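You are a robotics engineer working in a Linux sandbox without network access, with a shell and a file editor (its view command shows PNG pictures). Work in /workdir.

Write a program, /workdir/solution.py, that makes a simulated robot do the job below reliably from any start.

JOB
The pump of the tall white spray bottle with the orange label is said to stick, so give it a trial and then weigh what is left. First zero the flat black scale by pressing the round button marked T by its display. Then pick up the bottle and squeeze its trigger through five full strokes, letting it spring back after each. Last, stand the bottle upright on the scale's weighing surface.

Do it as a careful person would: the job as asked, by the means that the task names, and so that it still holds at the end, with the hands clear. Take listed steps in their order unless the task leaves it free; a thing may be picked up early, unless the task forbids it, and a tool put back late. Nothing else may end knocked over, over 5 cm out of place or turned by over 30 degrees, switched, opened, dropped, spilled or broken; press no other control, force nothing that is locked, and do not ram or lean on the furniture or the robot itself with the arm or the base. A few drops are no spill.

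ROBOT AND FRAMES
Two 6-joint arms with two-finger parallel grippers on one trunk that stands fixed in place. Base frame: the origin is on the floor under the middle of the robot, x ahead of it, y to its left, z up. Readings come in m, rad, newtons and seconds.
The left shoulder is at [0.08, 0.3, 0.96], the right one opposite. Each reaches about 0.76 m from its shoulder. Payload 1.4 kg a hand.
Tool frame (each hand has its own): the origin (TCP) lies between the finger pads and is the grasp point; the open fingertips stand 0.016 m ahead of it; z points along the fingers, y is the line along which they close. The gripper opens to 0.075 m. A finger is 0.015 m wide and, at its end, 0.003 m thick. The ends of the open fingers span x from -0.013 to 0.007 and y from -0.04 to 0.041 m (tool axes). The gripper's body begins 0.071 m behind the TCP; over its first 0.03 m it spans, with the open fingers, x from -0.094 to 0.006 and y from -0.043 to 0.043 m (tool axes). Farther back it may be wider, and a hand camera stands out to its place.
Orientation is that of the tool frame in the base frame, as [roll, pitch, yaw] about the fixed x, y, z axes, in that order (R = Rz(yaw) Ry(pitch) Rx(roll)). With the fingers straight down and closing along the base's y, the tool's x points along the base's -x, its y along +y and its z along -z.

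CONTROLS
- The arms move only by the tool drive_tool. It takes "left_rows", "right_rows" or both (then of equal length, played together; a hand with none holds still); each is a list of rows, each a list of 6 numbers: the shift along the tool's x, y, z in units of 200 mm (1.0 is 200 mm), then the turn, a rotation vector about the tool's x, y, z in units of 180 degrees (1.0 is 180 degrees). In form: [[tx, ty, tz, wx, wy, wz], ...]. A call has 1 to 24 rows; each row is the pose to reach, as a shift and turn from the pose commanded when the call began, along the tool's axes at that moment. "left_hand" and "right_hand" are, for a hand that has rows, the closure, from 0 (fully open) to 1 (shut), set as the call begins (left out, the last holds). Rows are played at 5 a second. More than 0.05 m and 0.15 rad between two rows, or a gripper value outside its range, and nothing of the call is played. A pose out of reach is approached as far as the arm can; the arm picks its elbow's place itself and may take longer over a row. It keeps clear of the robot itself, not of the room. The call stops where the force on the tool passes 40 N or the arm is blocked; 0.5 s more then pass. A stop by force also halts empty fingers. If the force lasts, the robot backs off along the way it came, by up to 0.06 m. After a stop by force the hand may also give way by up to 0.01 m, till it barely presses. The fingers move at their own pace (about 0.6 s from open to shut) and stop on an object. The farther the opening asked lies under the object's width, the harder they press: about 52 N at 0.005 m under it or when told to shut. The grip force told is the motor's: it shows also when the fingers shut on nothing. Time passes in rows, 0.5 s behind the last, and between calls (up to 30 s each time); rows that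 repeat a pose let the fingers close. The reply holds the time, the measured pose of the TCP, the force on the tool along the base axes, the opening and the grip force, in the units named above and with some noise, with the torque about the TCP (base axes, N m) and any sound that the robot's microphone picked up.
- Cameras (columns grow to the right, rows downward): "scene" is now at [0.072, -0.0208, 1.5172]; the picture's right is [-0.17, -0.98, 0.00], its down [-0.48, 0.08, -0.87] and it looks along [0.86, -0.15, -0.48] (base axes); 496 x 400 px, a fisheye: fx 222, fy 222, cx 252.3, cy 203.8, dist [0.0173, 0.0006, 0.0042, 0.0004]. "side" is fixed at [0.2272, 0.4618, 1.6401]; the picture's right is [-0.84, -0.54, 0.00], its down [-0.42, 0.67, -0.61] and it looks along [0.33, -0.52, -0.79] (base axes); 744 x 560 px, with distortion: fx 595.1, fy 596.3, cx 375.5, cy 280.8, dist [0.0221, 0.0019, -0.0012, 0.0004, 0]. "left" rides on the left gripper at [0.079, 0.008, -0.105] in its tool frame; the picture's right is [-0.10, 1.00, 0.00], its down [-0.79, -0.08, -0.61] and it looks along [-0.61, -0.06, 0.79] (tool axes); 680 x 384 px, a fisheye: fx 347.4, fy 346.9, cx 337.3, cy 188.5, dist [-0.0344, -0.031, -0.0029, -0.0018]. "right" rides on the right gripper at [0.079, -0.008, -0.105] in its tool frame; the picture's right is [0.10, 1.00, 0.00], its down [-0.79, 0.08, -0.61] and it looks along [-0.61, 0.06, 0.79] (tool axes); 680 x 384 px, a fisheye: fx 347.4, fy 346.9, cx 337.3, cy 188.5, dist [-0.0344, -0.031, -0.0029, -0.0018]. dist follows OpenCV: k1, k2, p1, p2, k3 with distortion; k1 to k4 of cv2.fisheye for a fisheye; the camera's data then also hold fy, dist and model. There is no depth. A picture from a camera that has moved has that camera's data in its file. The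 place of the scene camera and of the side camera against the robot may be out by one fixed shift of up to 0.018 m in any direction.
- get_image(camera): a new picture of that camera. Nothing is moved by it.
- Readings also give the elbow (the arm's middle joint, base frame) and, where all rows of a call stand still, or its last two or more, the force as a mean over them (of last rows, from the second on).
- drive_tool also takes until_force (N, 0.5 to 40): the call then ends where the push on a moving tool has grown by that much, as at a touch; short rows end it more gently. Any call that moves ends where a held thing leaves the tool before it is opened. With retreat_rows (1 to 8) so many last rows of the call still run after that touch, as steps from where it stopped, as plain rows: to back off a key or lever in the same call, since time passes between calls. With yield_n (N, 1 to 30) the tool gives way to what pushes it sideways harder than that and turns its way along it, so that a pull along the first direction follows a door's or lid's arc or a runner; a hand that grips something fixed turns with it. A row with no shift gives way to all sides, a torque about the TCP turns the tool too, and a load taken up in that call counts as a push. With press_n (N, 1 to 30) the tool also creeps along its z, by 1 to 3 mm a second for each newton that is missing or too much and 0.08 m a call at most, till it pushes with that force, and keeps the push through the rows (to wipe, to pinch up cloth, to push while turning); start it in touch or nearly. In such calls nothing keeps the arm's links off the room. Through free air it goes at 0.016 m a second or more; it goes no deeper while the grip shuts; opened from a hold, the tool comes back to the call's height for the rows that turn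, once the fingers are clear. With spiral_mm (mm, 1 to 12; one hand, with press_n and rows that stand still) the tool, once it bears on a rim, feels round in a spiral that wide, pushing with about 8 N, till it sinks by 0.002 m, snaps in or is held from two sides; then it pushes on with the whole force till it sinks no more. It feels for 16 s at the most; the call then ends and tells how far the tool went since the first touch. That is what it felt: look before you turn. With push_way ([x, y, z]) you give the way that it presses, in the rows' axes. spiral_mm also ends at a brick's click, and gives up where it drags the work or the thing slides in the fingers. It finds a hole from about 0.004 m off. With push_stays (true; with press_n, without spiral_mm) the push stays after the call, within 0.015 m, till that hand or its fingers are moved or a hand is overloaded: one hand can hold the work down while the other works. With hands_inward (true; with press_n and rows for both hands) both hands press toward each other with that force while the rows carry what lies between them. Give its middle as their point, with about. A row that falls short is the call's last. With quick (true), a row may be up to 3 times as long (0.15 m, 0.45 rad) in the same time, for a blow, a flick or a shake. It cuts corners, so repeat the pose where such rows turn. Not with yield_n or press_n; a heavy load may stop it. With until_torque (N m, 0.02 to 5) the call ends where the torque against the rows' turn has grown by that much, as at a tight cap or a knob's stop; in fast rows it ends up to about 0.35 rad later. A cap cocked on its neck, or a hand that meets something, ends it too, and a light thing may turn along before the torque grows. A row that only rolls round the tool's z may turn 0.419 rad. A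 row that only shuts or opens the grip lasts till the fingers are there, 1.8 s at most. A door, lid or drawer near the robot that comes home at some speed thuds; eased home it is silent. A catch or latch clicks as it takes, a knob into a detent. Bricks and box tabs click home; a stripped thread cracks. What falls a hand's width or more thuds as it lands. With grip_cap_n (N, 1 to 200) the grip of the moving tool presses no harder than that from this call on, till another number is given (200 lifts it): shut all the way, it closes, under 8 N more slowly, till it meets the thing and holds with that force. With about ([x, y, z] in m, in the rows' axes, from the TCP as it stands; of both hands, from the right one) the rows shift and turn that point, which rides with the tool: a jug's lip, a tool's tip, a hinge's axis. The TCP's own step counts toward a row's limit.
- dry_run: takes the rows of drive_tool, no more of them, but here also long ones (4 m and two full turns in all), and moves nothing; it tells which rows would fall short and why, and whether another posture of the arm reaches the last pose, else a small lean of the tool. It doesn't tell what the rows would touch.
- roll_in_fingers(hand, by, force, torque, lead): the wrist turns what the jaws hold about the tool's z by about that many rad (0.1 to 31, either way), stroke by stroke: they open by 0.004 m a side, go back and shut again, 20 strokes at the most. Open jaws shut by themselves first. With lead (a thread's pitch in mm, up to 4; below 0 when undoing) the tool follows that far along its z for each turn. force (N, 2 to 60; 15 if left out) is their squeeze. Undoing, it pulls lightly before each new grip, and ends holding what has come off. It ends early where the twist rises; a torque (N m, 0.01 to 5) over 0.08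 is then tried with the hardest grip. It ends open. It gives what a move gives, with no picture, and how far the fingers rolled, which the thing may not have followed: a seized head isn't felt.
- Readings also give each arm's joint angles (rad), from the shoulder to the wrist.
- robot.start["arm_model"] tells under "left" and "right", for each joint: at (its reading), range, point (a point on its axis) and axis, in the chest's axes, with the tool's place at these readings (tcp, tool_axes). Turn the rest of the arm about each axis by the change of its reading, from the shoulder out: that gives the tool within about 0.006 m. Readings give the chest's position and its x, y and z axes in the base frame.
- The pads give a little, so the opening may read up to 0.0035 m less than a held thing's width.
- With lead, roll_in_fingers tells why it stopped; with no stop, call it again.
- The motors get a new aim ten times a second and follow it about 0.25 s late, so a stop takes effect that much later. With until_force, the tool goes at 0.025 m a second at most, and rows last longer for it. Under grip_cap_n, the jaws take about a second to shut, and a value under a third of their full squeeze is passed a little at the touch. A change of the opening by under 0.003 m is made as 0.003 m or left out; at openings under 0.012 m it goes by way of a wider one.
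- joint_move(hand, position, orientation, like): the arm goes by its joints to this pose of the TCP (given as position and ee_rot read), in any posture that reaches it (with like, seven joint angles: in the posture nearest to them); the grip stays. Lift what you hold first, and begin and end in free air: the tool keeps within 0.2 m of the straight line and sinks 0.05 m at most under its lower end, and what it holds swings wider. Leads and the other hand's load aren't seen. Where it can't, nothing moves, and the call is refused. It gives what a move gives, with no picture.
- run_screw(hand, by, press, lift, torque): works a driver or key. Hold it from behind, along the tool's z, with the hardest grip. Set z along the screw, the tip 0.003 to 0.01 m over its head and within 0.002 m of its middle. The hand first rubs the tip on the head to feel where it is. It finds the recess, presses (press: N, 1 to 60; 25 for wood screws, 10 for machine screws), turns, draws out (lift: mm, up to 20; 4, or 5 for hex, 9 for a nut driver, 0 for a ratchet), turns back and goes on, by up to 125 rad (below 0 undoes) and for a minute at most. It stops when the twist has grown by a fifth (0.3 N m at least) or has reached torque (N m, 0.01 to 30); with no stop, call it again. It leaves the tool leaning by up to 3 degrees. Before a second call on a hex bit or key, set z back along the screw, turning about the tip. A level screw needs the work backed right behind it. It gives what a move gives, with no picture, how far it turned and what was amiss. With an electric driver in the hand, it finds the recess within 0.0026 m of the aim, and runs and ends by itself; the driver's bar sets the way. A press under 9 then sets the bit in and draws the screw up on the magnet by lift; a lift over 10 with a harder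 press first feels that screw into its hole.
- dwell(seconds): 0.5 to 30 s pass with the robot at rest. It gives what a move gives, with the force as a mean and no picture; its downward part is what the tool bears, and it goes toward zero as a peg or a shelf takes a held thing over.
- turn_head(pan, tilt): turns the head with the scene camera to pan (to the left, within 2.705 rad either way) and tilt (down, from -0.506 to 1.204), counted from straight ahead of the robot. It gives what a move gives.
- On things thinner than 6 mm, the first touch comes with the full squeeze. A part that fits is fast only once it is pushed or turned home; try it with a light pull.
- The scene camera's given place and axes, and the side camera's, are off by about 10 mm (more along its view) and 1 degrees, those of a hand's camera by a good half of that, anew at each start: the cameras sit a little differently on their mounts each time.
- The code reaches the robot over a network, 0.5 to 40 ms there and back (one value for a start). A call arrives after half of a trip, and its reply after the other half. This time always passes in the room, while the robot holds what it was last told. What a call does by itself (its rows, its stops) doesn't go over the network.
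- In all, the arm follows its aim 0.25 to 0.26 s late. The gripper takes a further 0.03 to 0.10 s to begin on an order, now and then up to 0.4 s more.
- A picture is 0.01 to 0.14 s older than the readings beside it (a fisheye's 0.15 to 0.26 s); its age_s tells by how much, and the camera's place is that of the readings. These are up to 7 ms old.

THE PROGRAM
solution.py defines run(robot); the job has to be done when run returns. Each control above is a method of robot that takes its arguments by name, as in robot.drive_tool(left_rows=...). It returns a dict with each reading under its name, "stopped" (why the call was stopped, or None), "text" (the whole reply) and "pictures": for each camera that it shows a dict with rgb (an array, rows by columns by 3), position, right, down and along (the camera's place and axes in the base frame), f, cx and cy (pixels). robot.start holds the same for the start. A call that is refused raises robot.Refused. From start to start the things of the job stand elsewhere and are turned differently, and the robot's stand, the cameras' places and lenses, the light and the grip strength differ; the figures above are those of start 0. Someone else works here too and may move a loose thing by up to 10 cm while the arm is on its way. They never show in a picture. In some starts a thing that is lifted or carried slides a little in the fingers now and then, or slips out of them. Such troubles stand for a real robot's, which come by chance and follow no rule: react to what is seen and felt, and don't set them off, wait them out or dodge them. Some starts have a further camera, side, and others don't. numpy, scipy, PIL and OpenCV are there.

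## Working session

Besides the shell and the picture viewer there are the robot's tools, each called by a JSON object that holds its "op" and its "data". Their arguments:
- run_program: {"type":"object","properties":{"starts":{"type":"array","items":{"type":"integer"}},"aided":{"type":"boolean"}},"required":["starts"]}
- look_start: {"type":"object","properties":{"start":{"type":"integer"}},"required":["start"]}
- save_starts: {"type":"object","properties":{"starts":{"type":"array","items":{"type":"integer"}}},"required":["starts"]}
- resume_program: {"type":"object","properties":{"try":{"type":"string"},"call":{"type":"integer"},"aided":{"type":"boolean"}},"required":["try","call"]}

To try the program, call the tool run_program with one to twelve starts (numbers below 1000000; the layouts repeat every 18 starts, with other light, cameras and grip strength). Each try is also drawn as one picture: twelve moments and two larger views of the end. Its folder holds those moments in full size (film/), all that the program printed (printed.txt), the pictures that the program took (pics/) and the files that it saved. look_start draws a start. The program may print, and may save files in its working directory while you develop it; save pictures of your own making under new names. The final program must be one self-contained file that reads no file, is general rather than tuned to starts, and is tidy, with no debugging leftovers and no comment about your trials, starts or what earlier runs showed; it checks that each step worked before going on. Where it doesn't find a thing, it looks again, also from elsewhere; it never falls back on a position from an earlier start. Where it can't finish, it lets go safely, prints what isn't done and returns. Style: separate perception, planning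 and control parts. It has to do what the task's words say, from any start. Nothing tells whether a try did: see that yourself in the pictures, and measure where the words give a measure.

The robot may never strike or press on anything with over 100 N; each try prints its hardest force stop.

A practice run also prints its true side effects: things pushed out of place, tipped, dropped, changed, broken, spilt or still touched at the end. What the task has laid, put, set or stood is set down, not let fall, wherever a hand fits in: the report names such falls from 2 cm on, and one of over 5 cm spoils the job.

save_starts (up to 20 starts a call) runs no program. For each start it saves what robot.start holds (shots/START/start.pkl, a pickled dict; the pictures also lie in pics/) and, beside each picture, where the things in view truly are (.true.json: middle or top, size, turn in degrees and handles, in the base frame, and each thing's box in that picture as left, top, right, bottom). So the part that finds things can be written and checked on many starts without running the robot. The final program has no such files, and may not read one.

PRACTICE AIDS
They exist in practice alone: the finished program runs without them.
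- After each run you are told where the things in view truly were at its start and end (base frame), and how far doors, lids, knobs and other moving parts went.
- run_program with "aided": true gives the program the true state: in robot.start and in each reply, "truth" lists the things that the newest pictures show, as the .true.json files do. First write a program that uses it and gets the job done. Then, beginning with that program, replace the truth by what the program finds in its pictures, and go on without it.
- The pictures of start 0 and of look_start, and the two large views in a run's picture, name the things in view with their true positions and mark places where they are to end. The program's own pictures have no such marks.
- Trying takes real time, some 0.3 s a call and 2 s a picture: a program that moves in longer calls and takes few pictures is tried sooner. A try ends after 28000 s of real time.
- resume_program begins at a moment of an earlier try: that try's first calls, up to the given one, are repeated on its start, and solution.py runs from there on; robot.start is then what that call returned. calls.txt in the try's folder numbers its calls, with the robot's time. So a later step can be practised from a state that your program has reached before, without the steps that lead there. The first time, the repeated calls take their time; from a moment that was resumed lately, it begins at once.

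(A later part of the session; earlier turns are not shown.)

```bash
cd /workdir && wc -l src/*.py && cat src/a_geom.py src/b_view.py
```

```text
   80 src/a_geom.py
  189 src/b_view.py
   37 src/c_models.py
  146 src/d_things.py
  163 src/e_search.py
  206 src/f_plan.py
  233 src/g_control.py
  207 src/h_job.py
 1261 total
import cv2
import numpy as np
from scipy.spatial.transform import Rotation

rad = np.radians
UP = np.array([0.0, 0.0, 1.0])


class Setback(Exception):
    """A step did not work out; it may be tried again."""


# ======================================================================== geometry

def pose(position=(0, 0, 0), axes=np.eye(3)):
    T = np.eye(4)
    T[:3, :3], T[:3, 3] = axes, position
    return T


def inverse(T):
    return pose(-T[:3, :3].T @ T[:3, 3], T[:3, :3].T)


def apply(T, points):
    return np.asarray(points, float) @ T[:3, :3].T + T[:3, 3]


def turn(vector):
    return Rotation.from_rotvec(vector).as_matrix()


def turn_vector(axes):
    return Rotation.from_matrix(axes).as_rotvec()


def twist(T):
    """A pose as six numbers: shift, then rotation vector."""
    return np.r_[T[:3, 3], turn_vector(T[:3, :3])]


def untwist(d):
    return pose(d[:3], turn(d[3:]))


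def shifted(T, shift):
    return pose(T[:3, 3] + shift, T[:3, :3])


def upright(position, heading):
    return pose(position, turn(UP * heading))


def heading_of(vector):
    return np.arctan2(vector[1], vector[0])


def levelled(T):
    return upright(T[:3, 3], heading_of(T[:3, 0]))


def tilt_of(T):
    return np.arccos(np.clip(T[2, 2], -1, 1))


def wrap(angle):
    return (angle + np.pi) % (2 * np.pi) - np.pi


def unit(v):
    return v / (np.linalg.norm(v, axis=-1, keepdims=True) + 1e-12)


def hand_axes(heading, pitch):
    """Tool axes with the fingers along a heading, pitched down, and closing level."""
    z = np.array([np.cos(heading) * np.cos(pitch), np.sin(heading) * np.cos(pitch), -np.sin(pitch)])
    y = np.array([-np.sin(heading), np.cos(heading), 0.0])
    return np.c_[np.cross(y, z), y, z]


# ======================================================================== perception: pictures and outline fitting

DARK, LIGHT, ORANGE, WHITE = 1, 2, 3, 4     # what lies on the inner side of an outline


class View:
    """A picture with its lens model; `pose` is the camera's place in the frame that is worked in."""

    def __init__(self, picture):
        self.focal = np.array([picture["f"], picture.get("fy", picture["f"])])
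        self.centre = np.array([picture["cx"], picture["cy"]])
        self.dist = np.asarray(picture["dist"], float)
        axes = np.c_[picture["right"], picture["down"], picture["along"]]
        self.pose = pose(picture["position"], Rotation.from_matrix(axes).as_matrix())
        self.rgb = cv2.GaussianBlur(picture["rgb"].astype(np.float32), (0, 0), 0.7)
        rows, columns = np.indices(self.rgb.shape[:2])
        self.free = (np.hypot(columns - self.centre[0], rows - self.centre[1])
                     < 0.485 * self.rgb.shape[1]).astype(np.float32)
        logs = np.log(self.rgb + 12)
        self.light = logs.mean(2)
        warmth = logs[..., 0] - (logs[..., 1] + logs[..., 2]) / 2
        bright = self.light > np.percentile(self.light[self.free > 0], 50)
        self.warmth = warmth - np.percentile(warmth[bright], 20)

    def project(self, points):
        """Pixels of points, through the fisheye lens."""
        local = (np.asarray(points, float) - self.pose[:3, 3]) @ self.pose[:3, :3]
        radius = np.hypot(local[..., 0], local[..., 1]) + 1e-12
        angle = np.arctan2(radius, local[..., 2])
        a2, k = np.minimum(angle, 1.3) ** 2, self.dist
        bent = angle * (1 + a2 * (k[0] + a2 * (k[1] + a2 * (k[2] + a2 * k[3]))))
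        return local[..., :2] * (bent / radius)[..., None] * self.focal + self.centre

    def rays(self, pixels):
        flat = (np.asarray(pixels, float) - self.centre) / self.focal
        bent = np.linalg.norm(flat, axis=-1) + 1e-12
        angle, k = bent, self.dist
        for _ in range(10):
            a2 = angle ** 2
            angle = bent / (1 + a2 * (k[0] + a2 * (k[1] + a2 * (k[2] + a2 * k[3]))))
        local = np.concatenate([flat * (np.sin(angle) / bent)[..., None], np.cos(angle)[..., None]], -1)
        return local @ self.pose[:3, :3].T

    def hide(self, points, margin=4):
        """Leave out the part of the picture that the hull of these points covers."""
        hull = cv2.convexHull(np.round(self.project(points)).astype(np.int32))
        cv2.fillConvexPoly(self.free, hull, 0)
        cv2.polylines(self.free, [hull], True, 0, 2 * margin)

    @staticmethod
    def sample(image, pixels):
        grid = np.asarray(pixels, np.float32).reshape(len(pixels), -1, 2)
        values = cv2.remap(image, grid, None, cv2.INTER_LINEAR, borderValue=0)
        return values.reshape(pixels.shape[:-1] + image.shape[2:])

    def edge_strength(self, pixels, normals, kinds, reach):
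        """For steps of one pixel along each outward normal: how well an edge of that kind fits (0 to 1),
        and the plain contrast, whose peak gives the edge's exact place."""
        line = pixels[:, None] + np.arange(-reach - 2, reach + 3)[None, :, None] * normals[:, None]
        rgb, light, warmth, free = (self.sample(m, line) for m in (self.rgb, self.light, self.warmth, self.free))
        contrast = np.linalg.norm(rgb[:, 3:-1] - rgb[:, 1:-3], axis=2)
        relative = contrast / (rgb[:, 2:-2].sum(2) / 1.7 + 30)
        brighter, inner, outer = light[:, 4:] - light[:, :-4], warmth[:, :-4], warmth[:, 4:]
        kinds = kinds[:, None]
        gate = np.select(
            [kinds == DARK, kinds == LIGHT, kinds == ORANGE],
            [ramp(brighter, 0.0, 0.25), ramp(-brighter, 0.0, 0.25),
             ramp(inner - outer, 0.0, 0.2) * ramp(inner, 0.25, 0.6)],
            ramp(-inner, -0.45, -0.25) * ramp(outer - inner, -0.2, -0.05))
        strength = gate * relative / (relative + 0.1) * (free[:, 2:-2] > 0.99)
        return strength, contrast


def ramp(x, low, high):
    return np.clip((x - low) / (high - low), 0, 1)


class Fit:
    """A thing's pose, how well its outline matches (0 to 1), and the matched length in pixels."""

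    def __init__(self, T, match=0.0, support=0.0, spread=None):
        self.pose, self.match, self.support, self.spread = T, match, support, spread


def outline_in(view, model, T):
    """The part of a model's outline that shows: model points, pixels, picture normals, kinds, lengths."""
    points, normals, kinds, lengths = model.outline(apply(inverse(T), view.pose[:3, 3]))
    placed = apply(T, points)
    pixels = view.project(placed)
    across = unit(view.project(placed + 1e-4 * normals @ T[:3, :3].T) - pixels)
    lengths = lengths * view.focal[0] / np.linalg.norm(placed - view.pose[:3, 3], axis=1)
    shows = view.sample(view.free, pixels) > 0.99 if len(points) else np.zeros(0, bool)
    return points[shows], pixels[shows], across[shows], kinds[shows], lengths[shows]


def nearest_edges(view, pixels, across, kinds, reach):
    """Offset in pixels and strength of the best edge near each outline point."""
    strength, contrast = view.edge_strength(pixels, across, kinds, reach + 1)
    offsets = np.arange(-reach, reach + 1)
    before, here, after = contrast[:, :-2], contrast[:, 1:-1], contrast[:, 2:]
    peaks = strength[:, 1:-1] * ((here >= before) & (here > after))
    pick = np.arange(len(pixels)), np.argmax(peaks * np.exp(-(offsets / (reach + 1.0)) ** 2), axis=1)
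    bend = np.minimum(before[pick] - 2 * here[pick] + after[pick], -1e-6)
    return offsets[pick[1]] + np.clip((before[pick] - after[pick]) / (2 * bend), -0.5, 0.5), peaks[pick]


def fit_outline(views, model, start, sigma, prior=None, reaches=(8, 5, 3, 2, 2)):
    """Move a model from `start` onto the edges of some views. `sigma` (shift, turn; in the model's axes,
    about its pivot) says how far it is likely to be from `prior`."""
    pivot = pose(model.pivot)
    prior = (start if prior is None else prior) @ pivot
    stiffness = np.diag(1 / np.asarray(sigma, float) ** 2)
    nudges = [untwist(1e-5 * d) for d in np.eye(6)]
    T = start @ pivot
    for reach in reaches:
        parts = []
        for view in views:
            points, pixels, across, kinds, lengths = outline_in(view, model, T @ inverse(pivot))
            if len(points):
                slopes = [np.sum((view.project(apply(T @ n, points - model.pivot)) - pixels) * across, 1) / 1e-5
                          for n in nudges]
                parts.append(np.c_[np.transpose(slopes), lengths,
                                   np.transpose(nearest_edges(view, pixels, across, kinds, reach))])
        if sum(map(len, parts)) < 12:
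            return Fit(start)
        data = np.vstack(parts)
        J, (lengths, offsets, strength) = data[:, :6], data[:, 6:].T
        off_prior, step = twist(inverse(prior) @ T), np.zeros(6)
        for width in (0.8 * reach, 0.5 * reach, 0.35 * reach, 0.35 * reach):
            weights = 0.15 * lengths * strength / (1 + ((offsets - J @ step) / width) ** 2) ** 2
            weights /= max(1.0, reach / 3) ** 2
            H = J.T @ (J * weights[:, None]) + stiffness
            step = np.linalg.solve(H, J.T @ (weights * offsets) - stiffness @ off_prior)
        T = T @ untwist(step)
    support = np.sum(lengths * strength * np.exp(-((offsets - J @ step) / 1.3) ** 2))
    return Fit(T @ inverse(pivot), support / lengths.sum(), support, np.sqrt(np.diag(np.linalg.inv(H))))


def slide_outline(view, model, T, reach):
    """Shift a model across the view, by up to `reach` pixels, to where its outline matches best."""
    points, pixels, across, kinds, lengths = outline_in(view, model, T)
    if len(points) < 12:
        return T
    span = int(1.42 * reach) + 2
    strength = view.edge_strength(pixels, across, kinds, span)[0]
    shifts = np.mgrid[-reach:reach + 1:2, -reach:reach + 1:2].reshape(2, -1).T
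    index = np.round(across @ shifts.T).astype(int) + span
    best = shifts[np.argmax(lengths @ np.take_along_axis(strength, index, 1))]
    middle = apply(T, np.average(points, 0, lengths))
    eye = view.pose[:3, 3]
    return shifted(T, eye + view.rays(view.project(middle) + best) * np.linalg.norm(middle - eye) - middle)


def polyline(corners, spacing, closed=False):
    """Evenly spread points along a line of corners, with their tangents and the length each stands for."""
    corners = np.asarray(corners, float)
    points, tangents, lengths = [], [], []
    for a, b in zip(corners if closed else corners[:-1], np.roll(corners, -1, 0)):
        length = np.linalg.norm(b - a)
        n = max(1, round(length / spacing))
        points += [a + (b - a) * (i + 0.5) / n for i in range(n)]
        tangents += [(b - a) / length] * n
        lengths += [length / n] * n
    return np.array(points), np.array(tangents), np.array(lengths)


class Lines:
    """Edges that are fixed on a thing, each with a way outward and the face it lies on."""

    def __init__(self):
        self.rows = np.zeros((0, 14))

    def add(self, corners, inside, kind, face=(0, 0, 0), closed=False, spacing=0.003, weight=1.0):
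        points, tangents, lengths = polyline(corners, spacing, closed)
        face = face(points) if callable(face) else np.broadcast_to(face, points.shape)
        outward = points - (inside(points) if callable(inside) else inside)
        rows = np.c_[points, tangents, outward, face, np.full(len(points), kind), weight * lengths]
        self.rows = np.vstack([self.rows, rows])

    def outline(self, eye):
        sight = unit(eye - self.rows[:, :3])
        face = self.rows[:, 9:12]
        shows = (np.sum(sight * face, 1) > 0.1) | ~face.any(1)
        rows, normals = self.rows[shows], np.cross(self.rows[:, 3:6], sight)[shows]
        size = np.linalg.norm(normals, axis=1)
        normals = unit(normals) * np.sign(np.sum(normals * rows[:, 6:9], 1))[:, None]
        return rows[:, :3], normals, rows[:, 12].astype(int), rows[:, 13] * size
```

```bash
cd /workdir && cat src/c_models.py src/d_things.py
```

```text
class FingerModel(Lines):
    """Outline of the two open fingers, in the tool frame."""
    OUTER = np.array([[6.5, 2.8, 15], [6.5, 7.3, -10.5], [6.5, 24, -50.8]]) / 1000
    INNER = np.array([[-8.3, 0, 14], [-31.3, 1, -12], [-49.2, 2, -34]]) / 1000
    END = np.array([[6.5, 0.3, 16], [6.5, 2, 16]]) / 1000

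    def __init__(self, opening, camera):
        super().__init__()
        self.pivot = camera
        for side in (-1, 1):
            for corners, outward, weight in ((self.OUTER, (0, side, 0), 1), (self.INNER, (0, -side, 0), 1),
                                             (self.END, UP, 4)):
                self.add((corners + [0, opening / 2, 0]) * [1, side, 1], lambda p: p - outward, DARK,
                         spacing=0.003 / weight, weight=weight)


def calibrate_mount(picture, nominal, opening):
    """Fit of a hand camera's true place in its tool frame, from the fingers that it sees."""
    view = View(picture)
    view.pose = nominal
    model = FingerModel(opening, nominal[:3, 3])
    fits = [fit_outline([view], model, slide_outline(view, model, pose(nominal[:3, 2] * depth), 40),
                        [0.006] * 3 + [rad(0.6)] * 3, np.eye(4), (12, 8, 5, 3, 2, 2))
            for depth in (-0.008, 0.0, 0.008)]
    best = max(fits, key=lambda f: f.match)
    return Fit(inverse(best.pose) @ nominal, best.match)


def hide_gripper(view, tool, opening):
    """Leave the camera's own gripper out of a hand view."""
    for side in (-1, 1):
        finger = np.vstack([FingerModel.OUTER, FingerModel.INNER, [[0.0065, 0.024, -0.07], [-0.06, 0.002, -0.05]]])
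        view.hide(apply(tool, (finger + [0, opening / 2, 0]) * [1, side, 1]))
    view.hide(apply(tool, [[x, y, z] for x, z in ((0.0065, -0.059), (-0.04, -0.07), (0.0065, -0.09))
                           for y in np.linspace(-0.06, 0.06, 5)]))


class Solid:
    """Lofted parts, whose outline depends on where they are seen from."""
    CELL = 0.001
    STEPS = np.r_[0:30:2.5, 30:90:4, 90:200:8].astype(np.float32)     # cells along a ray

    def __init__(self, low, high):
        self.low = np.array(low)
        self.cells = np.zeros(np.ceil((high - self.low) / self.CELL).astype(int), np.uint8)
        self.rows = np.zeros((0, 13))

    def add(self, rings, axis, kind, spacing):
        """Join rings of corners (each level along `axis`, anticlockwise about it) into a part."""
        ahead = np.roll(rings, -1, 1)
        sides = unit(np.cross(ahead[:-1] - rings[1:], ahead[1:] - rings[:-1]))
        cap = np.zeros_like(rings[:1])
        cap[..., axis] = 1
        faces = np.concatenate([-cap, sides, cap])
        edges = np.vstack([np.concatenate([rings, ahead, faces[:-1], faces[1:]], 2).reshape(-1, 12),
                           np.concatenate([rings[:-1], rings[1:], np.roll(sides, 1, 1), sides], 2).reshape(-1, 12)])
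        run = edges[:, 3:6] - edges[:, :3]
        counts = np.maximum(1, np.round(np.linalg.norm(run, axis=1) / spacing)).astype(int)
        along = np.concatenate([(np.arange(n) + 0.5) / n for n in counts])[:, None]
        edges, run, step = (np.repeat(a, counts, 0) for a in (edges, run, run / counts[:, None]))
        self.rows = np.vstack([self.rows, np.c_[edges[:, :3] + along * run, step, edges[:, 6:],
                                                np.full(len(edges), kind)]])
        grid = (rings - self.low) / self.CELL
        levels, others = grid[:, 0, axis], [a for a in (2, 1, 0) if a != axis]
        slices = np.moveaxis(self.cells, axis, 0)
        for level in range(int(np.ceil(levels[0])), int(levels[-1]) + 1):
            at = np.interp(level, levels, np.arange(len(levels)))
            below = min(int(at), len(levels) - 2)
            ring = grid[below] + (at - below) * (grid[below + 1] - grid[below])
            slices[level] = cv2.fillPoly(slices[level].copy(), [np.round(ring[:, others]).astype(np.int32)], kind)

    def first_met(self, points, ways):
        """The kind of part that a ray from each point meets first (0 for none)."""
        starts = ((points - self.low) / self.CELL + 0.5).astype(np.float32)
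        met = self.cells[tuple(np.clip((starts[:, i, None] + ways[:, i, None].astype(np.float32) * self.STEPS)
                                       .astype(np.int16), 0, size - 1) for i, size in enumerate(self.cells.shape))]
        return met[np.arange(len(met)), np.argmax(met > 0, 1)]

    def outline(self, eye):
        sight = unit(eye - self.rows[:, :3])
        first, second = (np.sum(sight * self.rows[:, i:i + 3], 1, keepdims=True) for i in (6, 9))
        rim = (first * second < 0)[:, 0]
        rows, sight = self.rows[rim], sight[rim]
        normals = unit(rows[:, 6:9] * abs(second[rim]) + rows[:, 9:12] * abs(first[rim]))
        lengths = np.linalg.norm(np.cross(rows[:, 3:6], sight), axis=1)
        kinds, beside = rows[:, 12].astype(int), rows[:, :3] + 0.0018 * normals
        behind = self.first_met(beside, -sight)
        normals[behind == ORANGE] *= -1
        shows = (self.first_met(beside, sight) == 0) & (behind != kinds)
        kinds[behind == ORANGE] = ORANGE
        return rows[shows, :3], normals[shows], kinds[shows], lengths[shows]


def oval(length, width, z, angles, power=2.0):
    """Points of a level oval, given in mm; a greater power makes it squarer."""
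    cos, sin = np.cos(angles), np.sin(angles)
    return np.c_[length * np.sign(cos) * abs(cos) ** (2 / power), width * np.sign(sin) * abs(sin) ** (2 / power),
                 np.full(len(cos), z)] / 1000


def oval_rings(sections, corners):
    angles = (np.arange(corners) + 0.5) * 2 * np.pi / corners
    return np.array([oval(length, width, z, angles, power) for z, length, width, power in sections])


def plate_rings(profile, half_width):
    """Two rings from a side profile (x, z; clockwise), given in mm."""
    return np.array([[(x, y, z) for x, z in profile] for y in (-half_width, half_width)]) / 1000


class BottleModel:
    """The spray bottle: origin under its foot, x along the nozzle, z up. Shapes are in mm."""
    BODY = [(0, 48.7, 24.7, 2.6), (4, 51.4, 27.4, 2.6), (12, 52.1, 29, 2.6), (50, 53, 29, 2.6), (90, 52.6, 29, 2.6),
            (104, 51.9, 28.3, 2.6), (116, 47.9, 26.2, 2.4), (128, 41.3, 22.6, 2.2), (140, 35, 20, 2),
            (152, 28.6, 20.4, 2), (164, 22.1, 19.8, 2), (174, 16.7, 16.8, 2), (184, 13.6, 13.8, 2),
            (196, 13.4, 13.5, 2), (212, 13.6, 13.5, 2)]
    COLLAR = [(208.4, 16.1, 16.1, 2), (226.6, 16.1, 16.1, 2)]
    STEM = [(226.6, 10.3, 10.3, 2), (241, 10.3, 10.3, 2)]
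    TRIGGER = [(31, 245.3), (39.3, 247.4), (46.3, 220.8), (43.3, 201.8), (38.6, 201.4), (39.2, 222.9)]
    NOZZLE = [(42.1, 252.4), (42.1, 266.9), (57.1, 266.9), (57.1, 252.4)]
    HEAD = [(-39.2, 230.5), (-31.9, 258.1), (-28, 263.7), (-21.7, 266.6), (42.6, 270), (43.6, 249.5), (11.8, 239.3),
            (-15.6, 237.6), (-32.9, 226.1)]
    LABELS = [(1, 48.8, 14.5, 100.9), (-1, 45, 16.4, 87.5)]
    HINGE, BLADE = np.array([35.5, 0, 248]) / 1000, np.linspace((42.5, 0, 219), (41, 0, 204), 10) / 1000
    name, pivot = "bottle", np.array([0, 0, 0.2])
    sigma, least_match = [0.02, 0.02, 0.02, rad(3), rad(3), rad(10)], 0.25

    def __init__(self):
        self.solid = Solid((-0.06, -0.034, -0.003), (0.065, 0.034, 0.276))
        self.solid.add(oval_rings(self.BODY, 28), 2, WHITE, 0.004)
        self.solid.add(oval_rings(self.COLLAR, 20), 2, ORANGE, 0.002)
        self.solid.add(oval_rings(self.STEM, 16), 2, ORANGE, 0.002)
        self.solid.add(plate_rings(self.TRIGGER, 6.1), 1, ORANGE, 0.002)
        self.solid.add(plate_rings(self.NOZZLE, 7.1), 1, ORANGE, 0.002)
        self.solid.add(plate_rings(self.HEAD, 10.9), 1, WHITE, 0.0025)
        self.lines = Lines()
        _, length, width, power = self.BODY[3]
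        spread = np.array([length / 1000, width / 1000, np.inf]) ** power
        for side, half, low, high in self.LABELS:
            x = np.linspace(-half, half, 19)
            y = side * width * (1 - abs(x / length) ** power) ** (1 / power)
            frame = np.vstack([np.c_[x, y, np.full(19, low)], np.c_[x, y, np.full(19, high)][::-1]]) / 1000
            self.lines.add(frame, lambda p: p * [0, 1, 0] + 0.05 * UP, ORANGE, closed=True, spacing=0.005,
                           face=lambda p: unit(np.sign(p) * abs(p) ** (power - 1) / spread))
        z, radius = self.COLLAR[0][:2]
        self.lines.add(oval(radius, radius, z, np.arange(24) * np.pi / 12), lambda p: p + UP, ORANGE,
                       face=lambda p: unit(p * [1, 1, 0]), closed=True, spacing=0.005)

    def surface(self, T):
        """Points all over the bottle at a pose."""
        return apply(T, self.solid.rows[::20, :3])

    def outline(self, eye):
        printed = self.lines.outline(eye)
        sight = unit(eye - printed[0])
        shows = self.solid.first_met(printed[0] + 0.004 * sight + 0.002 * unit(printed[0] * [1, 1, 0]), sight) == 0
        return tuple(np.concatenate([a, b[shows]]) for a, b in zip(self.solid.outline(eye), printed))


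class ScaleModel(Lines):
    """The scale: origin in the middle of its top, x away from the display, z up."""
    HALF, CORNER, PLATE, HEIGHT = np.array([0.110, 0.085]), 0.019, 0.0047, 0.018
    DISPLAY = np.array([[-99, -30.5, 1], [-74.2, -30.5, 1], [-74.2, 30.5, 1], [-99, 30.5, 1]]) / 1000
    BUTTON, BUTTON_RADIUS = np.array([-0.086, -0.055, 0.003]), 0.008
    PAN, PAN_HALF = np.array([0.018, 0, 0]), np.array([0.070, 0.073])
    name, pivot = "scale", BUTTON
    sigma, least_match = [0.02, 0.02, 0.02, rad(3), rad(3), rad(3)], 0.4

    def __init__(self):
        super().__init__()
        angles = (np.arange(4)[:, None] + np.linspace(0.001, 0.999, 5)).ravel() * np.pi / 2
        ways = np.c_[np.cos(angles), np.sin(angles)]
        self.rim = np.c_[np.sign(ways) * (self.HALF - self.CORNER) + self.CORNER * ways, np.zeros(len(ways))]

        def core(p):
            return np.clip(p, np.r_[self.CORNER - self.HALF, -1], np.r_[self.HALF - self.CORNER, 1])

        self.add(self.rim, lambda p: core(p) - 0.01 * UP, DARK, lambda p: unit(core(p) - p) + 0.2 * UP, True)
        self.add(self.rim - self.PLATE * UP, lambda p: core(p) + 0.01 * UP, DARK, lambda p: unit(p - core(p)), True)
        self.add(self.DISPLAY, self.DISPLAY.mean(0), LIGHT, UP, True, spacing=0.0015, weight=3)


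BOTTLE, SCALE = BottleModel(), ScaleModel()
```

```bash
cd /workdir && cat src/e_search.py src/f_plan.py
```

```text
def locate(view, model, guess, slack, turns=(0.0,)):
    """Best fit of a thing that is within about `slack` of a guess, perhaps turned about its z by one of `turns`."""
    sight = apply(guess, model.pivot) - view.pose[:3, 3]
    reach = int(np.clip(slack * view.focal[0] / np.linalg.norm(sight), 6, 70))
    reaches = (12, 8, 5, 3, 2, 2) if reach > 15 else (5, 3, 2, 2)
    fits = [fit_outline([view], model, guess, model.sigma, None, reaches)]
    for angle in turns:
        turned = guess @ upright((0, 0, 0), angle)
        for depth in (-0.6, 0.0, 0.6):
            start = slide_outline(view, model, shifted(turned, unit(sight) * depth * slack), reach)
            fits.append(fit_outline([view], model, start, model.sigma, None, reaches))
    shot(view, model, max(fits, key=lambda fit: fit.match), model.name)  #DBG
    return max(fits, key=lambda fit: fit.match)


def recognise(view, model, guess, slack, turns=(0.0,)):
    """The pose of a thing that ought to be near a guess."""
    for wider in (1, 2.5):
        fit = locate(view, model, guess, wider * slack, turns)
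        if fit.match > model.least_match:
            return fit.pose
    raise Setback(f"the {model.name} is not where it was expected")


def level_grid(height, step):
    """Points of a level plane over the room that the arms work in."""
    x, y = np.meshgrid(np.arange(0.3, 1.0, step), np.arange(-0.6, 0.6, step), indexing="ij")
    return np.stack([x, y, np.full_like(x, height)], -1)


def peaks(score, count, apart):
    """Indices of the highest local maxima of a map."""
    tops = np.argwhere(score >= cv2.dilate(score.astype(np.float32), np.ones((apart, apart))) - 1e-6)
    return tops[np.argsort(-score[tuple(tops.T)])[:count]]


def search_scale(view, heights):
    """Best fit of the scale anywhere in a view, with its top near one of these heights."""
    step, half = 0.005, 32
    spots = np.stack(np.meshgrid(*[np.arange(-half, half + 1) * step] * 2, indexing="ij"), -1)
    headings, sigma = rad(np.arange(-180, 180, 10)), [0.03, 0.03, 0.03, rad(1), rad(1), rad(10)]
    fits = []
    for height in heights:
        grid = level_grid(height, step)
        pixels = view.project(grid)
        shows, plan = view.sample(view.free, pixels) > 0.99, view.sample(view.light, pixels)
        plan = np.where(shows, plan, np.median(plan[shows]))
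        scores = []
        for heading in headings:
            local = spots @ turn(UP * heading)[:2, :2]
            dark = np.all(abs(local) < SCALE.HALF, -1)
            around = np.all(abs(local) < SCALE.HALF + 0.02, -1) & ~dark
            display = np.all((local > SCALE.DISPLAY[0, :2]) & (local < SCALE.DISPLAY[2, :2]), -1)
            dark &= ~display
            kernel = 0.7 * around / around.sum() + 0.3 * display / display.sum() - dark / dark.sum()
            scores.append(cv2.filter2D(plan, -1, kernel.astype(np.float32)))
        scores = np.array(scores)
        for i, j in peaks(scores.max(0), 6, 15):
            for k in np.argsort(-scores[:, i, j])[:3]:
                fits.append(fit_outline([view], SCALE, upright(grid[i, j], headings[k]), sigma, None, (6, 4, 3, 2, 2)))
    return max(fits, key=lambda fit: fit.match)


def edge_maps(view, kinds, sectors):
    """For each kind of edge and each way outward: how well such an edge fits at or beside each pixel."""
    rows, columns = view.light.shape
    pixels = np.indices((columns, rows)).T.reshape(-1, 2).astype(np.float32)
    maps = np.zeros((max(kinds) + 1, sectors, rows, columns), np.float32)
    for sector in range(sectors):
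        angle = 2 * np.pi * sector / sectors
        normals = np.broadcast_to(np.float32([np.cos(angle), np.sin(angle)]), pixels.shape)
        for kind in kinds:
            strength = np.concatenate([view.edge_strength(part, normals[:len(part)], np.full(len(part), kind), 0)[0]
                                       for part in np.array_split(pixels, 10)])
            maps[kind, sector] = strength.reshape(rows, columns)
    return maps


def search_bottle(view, height, rests=(np.eye(4),)):
    """Likely places of the bottle in a view, best first, resting in one of these ways on a top of this height."""
    sectors, cell = 12, 0.1
    maps = edge_maps(view, (ORANGE, WHITE), sectors)
    maps[ORANGE] *= 2
    maps[WHITE] -= 0.6 * np.roll(maps[WHITE], sectors // 4, 0)
    maps[0] = -maps[WHITE].max(0) - 2 * ramp(view.warmth, 0.25, 0.5)
    blank = np.array([(0, 0, z) for z in np.linspace(0.115, 0.17, 12)])
    shifts = np.mgrid[-cell / 2:cell / 2:0.004, -cell / 2:cell / 2:0.004, 0:1].reshape(3, -1).T
    seeds = []
    for centre in level_grid(height, cell).reshape(-1, 3) + [cell / 2, cell / 2, 0]:
        for rest in rests:
            for heading in rad(np.arange(0, 360, 30)):
                T = upright(centre, heading) @ rest
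                points, pixels, across, kinds, lengths = outline_in(view, BOTTLE, T)
                if lengths.sum() < 60:
                    continue
                pick = np.searchsorted(np.cumsum(lengths), (np.arange(80) + 0.5) / 80 * lengths.sum())
                sector = np.round(heading_of(across[pick].T) * sectors / (2 * np.pi)).astype(int) % sectors
                kinds, sector = (np.pad(a, (0, len(blank))) for a in (kinds[pick], sector))
                points = apply(T, np.vstack([points[pick], blank]))
                pixels = view.project(points)
                slopes = np.array([view.project(points + 0.01 * way) - pixels for way in np.eye(3)]) / 0.01
                moved = np.round(pixels + np.tensordot(shifts, slopes, 1)).astype(int)
                score = maps[kinds, sector, np.clip(moved[..., 1], 0, maps.shape[2] - 1),
                             np.clip(moved[..., 0], 0, maps.shape[3] - 1)].mean(1)
                seeds.append((score.max(), shifted(T, shifts[np.argmax(score)])))
    seeds.sort(key=lambda seed: -seed[0])
    sigma = [0.015, 0.015, 0.008, rad(1), rad(1), rad(20)]
    fits = [fit_outline([view], BOTTLE, T, sigma, None, (3, 3, 2, 2, 2)) for _, T in seeds[:60]]
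    for fit in fits:
        whole = 0.7 * view.focal[0] / np.linalg.norm(apply(fit.pose, BOTTLE.pivot) - view.pose[:3, 3])
        fit.match = min(fit.match, fit.support / whole)
    places = []
    for fit in sorted(fits, key=lambda fit: -fit.match):
        if all(np.linalg.norm(fit.pose[:3, 3] - other.pose[:3, 3]) > 0.06 for other in places):
            places.append(fit)
    return places


def free_spots(view, scale, bottle):
    """Points of the bench with room for the bottle: all around them the picture shows bare top, or the bottle."""
    step, room = 0.005, 0.078
    grid = level_grid(bottle[2, 3], step)
    pixels = view.project(grid)
    light, warmth, shows = (view.sample(image, pixels) for image in (view.light, view.warmth, view.free))
    beyond = np.max(abs(apply(inverse(scale), grid)[..., :2]) - SCALE.HALF, -1)
    beside = (beyond > 0.015) & (beyond < 0.06) & (shows > 0.99)
    rough = abs(light - cv2.medianBlur(np.clip(light * 40, 0, 255).astype(np.uint8), 15) / 40)
    bare = ((abs(warmth - np.median(warmth[beside])) < 0.25) & (abs(light - np.median(light[beside])) < 0.55)
            & (rough < 0.16) & (shows > 0.99))
    view.hide(BOTTLE.surface(bottle), 3)
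    hidden = (view.sample(view.free, pixels) < 0.99) & (shows > 0.99)
    blocked = cv2.morphologyEx((~(bare | hidden)).astype(np.uint8), cv2.MORPH_OPEN, np.ones((2, 2), np.uint8))
    blocked[beyond < 0.01] = 1
    distance = cv2.distanceTransform(1 - blocked, cv2.DIST_L2, 5) * step
    front = scale[0, 3] - SCALE.HALF[0] + 0.055
    strip = (grid[..., 0] > min(front, bottle[0, 3] + 0.03)) & (grid[..., 0] < max(front + 0.04, bottle[0, 3]))
    return grid[(distance > room) & strip]


def trigger_pull(view, bottle):
    """The angle by which the trigger is pulled in from its rest."""
    angles = rad(np.arange(-8, 29))
    blades = BOTTLE.HINGE + (BOTTLE.BLADE - BOTTLE.HINGE) @ turn(-np.outer(angles, [0, 1, 0]))
    warmth = view.sample(view.warmth, view.project(apply(bottle, blades))).mean(1)
    log('trigger', dg(np.average(angles, weights=warmth >= warmth.max() - 0.2 * np.ptp(warmth))) + f' {warmth.max():.2f}')  #DBG
    return np.average(angles, weights=warmth >= warmth.max() - 0.2 * np.ptp(warmth))


def stands_on_pan(scale, bottle):
    """Whether the bottle is upright with all of its foot on the weighing surface."""
    on_scale = inverse(scale) @ bottle
    foot = apply(on_scale, oval_rings(BOTTLE.BODY[:1], 16)[0]) - SCALE.PAN
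    log('on pan', mm(on_scale[:3, 3] - SCALE.PAN) + dg([tilt_of(on_scale), heading_of(on_scale[:3, 0])]))  #DBG
    return tilt_of(on_scale) < rad(10) and np.all(abs(foot) < [*SCALE.PAN_HALF, 0.03])


def shows_mark(view, scale):
    """Whether the white T shows on the button of a scale at this pose."""
    spots = np.mgrid[-0.007:0.0071:0.0005, -0.007:0.0071:0.0005, 0:1].reshape(3, -1).T
    light = view.sample(view.light, view.project(apply(scale, SCALE.BUTTON + spots)))
    middle = np.linalg.norm(spots, axis=1) < 0.004
    log('mark', light[middle].max() - np.percentile(light, 30))  #DBG
    return light[middle].max() - np.percentile(light, 30) > 0.25
# ======================================================================== planning

class Arm:
    """Kinematics of one arm, in the base frame."""
    ELBOW = 2
    STIFFNESS = np.array([80, 80, 80, 10, 10, 10])      # N m per rad

    def __init__(self, model, chest):
        self.used = [i for i, axis in enumerate(model["axis"]) if np.linalg.norm(axis) > 0.5]
        self.at, self.limits = np.array(model["at"])[self.used], np.array(model["range"])[self.used]
        self.points = apply(chest, np.array(model["point"])[self.used])
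        self.axes = unit(np.array(model["axis"])[self.used]) @ chest[:3, :3].T
        self.tool = chest @ pose(model["tcp"], Rotation.from_matrix(np.transpose(model["tool_axes"])).as_matrix())
        self.shoulder = self.points[1]
        upper, fore = np.diff(self.points[1:4], axis=0)
        self.straight = self.at[self.ELBOW] - np.arccos(unit(upper) @ unit(fore))

    def forward(self, angles):
        """The tool's pose, its change with each joint (6 x 6), and a point on each joint."""
        T, points, axes = np.eye(4), [], []
        for point, axis, R in zip(self.points, self.axes, turn(self.axes * (angles - self.at)[:, None])):
            points.append(apply(T, point))
            axes.append(T[:3, :3] @ axis)
            T = T @ pose(point - R @ point, R)
        T = T @ self.tool
        return T, np.c_[np.cross(axes, T[:3, 3] - points), axes].T, np.array(points)

    def solve(self, target, angles):
        """Joint angles for a pose, sought from these, and by how much they miss it."""
        weights = np.repeat([1, 0.2], 3)
        for _ in range(25):
            T, J, _ = self.forward(angles)
            error = weights * np.r_[target[:3, 3] - T[:3, 3], turn_vector(target[:3, :3] @ T[:3, :3].T)]
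            if np.linalg.norm(error) < 2e-5:
                break
            J = J * weights[:, None]
            step = np.linalg.solve(J.T @ J + 2e-5 * np.eye(6), J.T @ error)
            angles = np.clip(angles + step * min(1, 0.5 / abs(step).max()), *self.limits.T)
        return angles, np.linalg.norm(error)

    def ease(self, target):
        """How easily a pose is reached: the least leeway of the joints in rad, below 0 if it is out of reach."""
        angles, miss = self.solve(target, self.at)
        leeway = min(np.min(abs(self.limits - angles[:, None])), 0.5 * (angles[self.ELBOW] - self.straight))
        return leeway if miss < 5e-4 else -miss

    def effort(self, angles, lift):
        """How far the joints' aims must lead them for the tool to push upward with this force."""
        return self.forward(angles)[1][2] * lift / self.STIFFNESS

    def heading_to(self, point):
        return heading_of(point - self.shoulder)


# Balls that cover a hand with shut fingers: x, y, z in the tool frame, and radius.
HAND_BALLS = np.array([(0, 0, 4, 14), (-15, 0, -22, 27), (-18, -38, -62, 30), (-18, 38, -62, 30), (-68, -38, -62, 30),
                       (-68, 38, -62, 30), (-44, 0, -110, 50), (-60, 0, -170, 60), (-44, 0, -240, 50),
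                       (30, 0, -105, 22), (82, 0, -108, 28)]) / 1000
FINGERTIP = np.array([0.005, 0, 0.015])
WIDEST, STANDOFF = 0.075, 0.12


def backed(tool, distance):
    return tool @ pose((0, 0, -distance))


def clearance(tool, bottle):
    """Gap between a hand and the bottle."""
    gaps = np.linalg.norm(apply(tool, HAND_BALLS[:, :3])[:, None] - BOTTLE.surface(bottle), axis=2)
    return np.min(gaps - HAND_BALLS[:, 3:])


class Grasp:
    """A level grasp in the bottle's frame: where, from which side, the opening before it, the width held, and
    whether it is on flat faces, which turn square to the fingers."""

    def __init__(self, point, heading, opening, width, flat, pitch=0.0, skew=0.0):
        self.point, self.heading, self.opening, self.width = np.array(point), heading, opening, width
        self.flat, self.pitch, self.skew = flat, pitch, skew
        self.tool = pose(point, hand_axes(heading + skew, pitch))
        self.cost = 0.6 * abs(skew) + 0.3 * abs(pitch)

    def variants(self, skewed=True):
        """The grasp with the fingers raised a little, which reaches farther, and turned aside."""
        most = rad(20 if self.flat else 12)
        return [Grasp(self.point, self.heading, self.opening, self.width, self.flat, rad(pitch), part * most)
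                for part in ((0, -0.5, 0.5, -1, 1) if skewed else (0,)) for pitch in (0, -10)]

    def merit(self, arm, bottle):
        return comfort(arm.ease(bottle @ self.tool)) - self.cost


HEAD_REAR = Grasp((-0.005, 0, 0.249), 0.0, WIDEST, 0.024, True)
HEAD_FRONT = Grasp((0.011, 0, 0.251), np.pi, WIDEST, 0.024, True)
COLLAR_RIGHT = Grasp((0, -0.004, 0.198), np.pi / 2, 0.050, 0.032, False)
COLLAR_LEFT = Grasp((0, 0.004, 0.198), -np.pi / 2, 0.050, 0.032, False)
GRASPS = HEAD_REAR, HEAD_FRONT, COLLAR_RIGHT, COLLAR_LEFT
TRIGGER_PINCH = Grasp((0.0145, -0.005, 0.198), np.pi / 2, WIDEST, 0.052, False, rad(-8))
CARRYING_HEIGHT, PUMPING_HEIGHT = 0.035, 0.065


def comfort(ease):
    """A merit of up to 1 for the leeway of an arm's joints."""
    return np.tanh(ease / 0.3) if ease > 0 else ease - 0.5


def best_variant(arm, grasp, bottle, skewed=True):
    return max(((variant.merit(arm, bottle), variant) for variant in grasp.variants(skewed)), key=lambda way: way[0])


def pumping_merit(holder, pumper, place):
    """How well one arm can lift the bottle from a place by its head, and the other then work its trigger."""
    raised = shifted(place, PUMPING_HEIGHT * UP)
    return min(best_variant(holder, HEAD_REAR, raised, False)[0], TRIGGER_PINCH.merit(pumper, raised))


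def plan_work_place(holder, pumper, spots, bottle):
    """Where on the bench, and which way round, the bottle is best pumped."""
    spots = spots[np.argsort(np.linalg.norm(spots - bottle[:3, 3], axis=1))] if len(spots) else [bottle[:3, 3]]
    tried, ways = [], []
    for spot in spots:
        if len(tried) < 40 and all(np.linalg.norm(spot - other) > 0.028 for other in tried):
            tried.append(spot)
            place = upright(spot, holder.heading_to(spot))
            ways.append((pumping_merit(holder, pumper, place) - 0.5 * np.linalg.norm(spot - bottle[:3, 3]), place))
    return max(ways, key=lambda way: way[0])[1]


def plan_fetch(holder, arms, bottle, place):
    """The next step toward holding the bottle's head from the rear: merit, arm, grasp, and the pose to stand the
    bottle at for a new grasp, which is None if this grasp is the last."""
    step_cost = 0.15
    stands = [place @ upright((0, 0, 0), angle) for angle in rad(np.arange(0, 360, 10))]
    holds = {(arm, grasp): np.array([best_variant(arm, grasp, stand, False)[0] for stand in stands])
             for arm in arms for grasp in GRASPS}
    worth = holds[holder, HEAD_REAR]
    for _ in range(2):
        worth = np.max([worth] + [np.minimum(hold, np.minimum(hold, worth).max()) - step_cost
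                                  for hold in holds.values()], 0)
    merit, variant = best_variant(holder, HEAD_REAR, bottle)
    ways = [(merit, holder, variant, None)]
    for (arm, grasp), hold in holds.items():
        merit, variant = best_variant(arm, grasp, bottle)
        best = np.argmax(np.minimum(hold, worth) + 0.1 * (hold + worth))
        ways.append((min(merit, hold[best], worth[best]) - step_cost, arm, variant, stands[best]))
    return max(ways, key=lambda way: way[0])


def plan_standing(arm, scale, held):
    """The bottle's best pose on the scale's weighing surface, for an arm that holds it so."""
    places = [scale @ upright(SCALE.PAN, angle) for angle in rad(np.arange(-180, 180, 10))]
    return max(places, key=lambda place: comfort(arm.ease(shifted(place, 0.05 * UP) @ inverse(held))))


def pressing_pose(scale, heading, pitch, height=0.0):
    """The tool with its fingertip this high over the T button; `heading` counts from the scale's x."""
    axes = hand_axes(heading, pitch)
    return scale @ pose(SCALE.BUTTON + height * UP - axes @ FINGERTIP, axes)


def plan_press(arm, scale, bottle):
    """Merit, heading and pitch of the best way to put this arm's fingertip on the T button."""
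    natural = arm.heading_to(apply(scale, SCALE.BUTTON)) - heading_of(scale[:3, 0])
    ways = []
    for aside in range(-30, 31, 10):
        for pitch in (55, 50, 46, 43, 40):
            way = natural + rad(aside), rad(pitch)
            tools = [pressing_pose(scale, *way, height) for height in (0, 0.04)]
            merit = min(comfort(arm.ease(tools[1])), min(clearance(tool, bottle) for tool in tools) / 0.05)
            ways.append((merit - 0.001 * abs(aside) - 0.0007 * (55 - pitch) ** 2, *way))
    return max(ways)


def viewing_pose(arm, point, low=False):
    """The tool where its camera shows what stands at a point of the bench or, looking low, lies around it."""
    heading = arm.heading_to(point)
    distance, pitch = (0.24, 52) if low else (0.2, 35)
    return pose(point + 0.21 * UP - distance * hand_axes(heading, 0)[:, 2], hand_axes(heading, rad(pitch)))


def divided(a, b, step, angle, timing=lambda s: s):
    """Poses from one pose to another, in steps that are on average no longer than these."""
    d = twist(inverse(a) @ b)
    count = max(1, int(np.ceil(max(np.linalg.norm(d[:3]) / step, np.linalg.norm(d[3:]) / angle))))
    return [a @ untwist(d * timing(s)) for s in np.arange(1, count + 1) / count]


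def between(a, b, step, angle):
    """The same, setting off and arriving gently."""
    return divided(a, b, step / 1.5, angle / 1.5, lambda s: s * s * (3 - 2 * s))


def around(a, b, centre):
    """Way points from one tool pose to another that keep their distance from an upright axis."""
    first, last = a[:3, 3] - centre, b[:3, 3] - centre
    sweep = wrap(heading_of(last) - heading_of(first))
    back = upright(centre, -sweep) @ pose(-centre) @ b
    count = int(abs(sweep) / rad(25)) + 1
    return [upright(centre, s * sweep) @ pose(-centre) @ a @ untwist(s * twist(inverse(a) @ back))
            for s in np.arange(1, count + 1) / count]


def moved_like(T, start, end):
    """A pose, moved and turned about the vertical as much as from `start` to `end`."""
    angle = heading_of(end[:3, 0]) - heading_of(start[:3, 0])
    return pose(T[:3, 3] + end[:3, 3] - start[:3, 3], turn(UP * angle) @ T[:3, :3])
```

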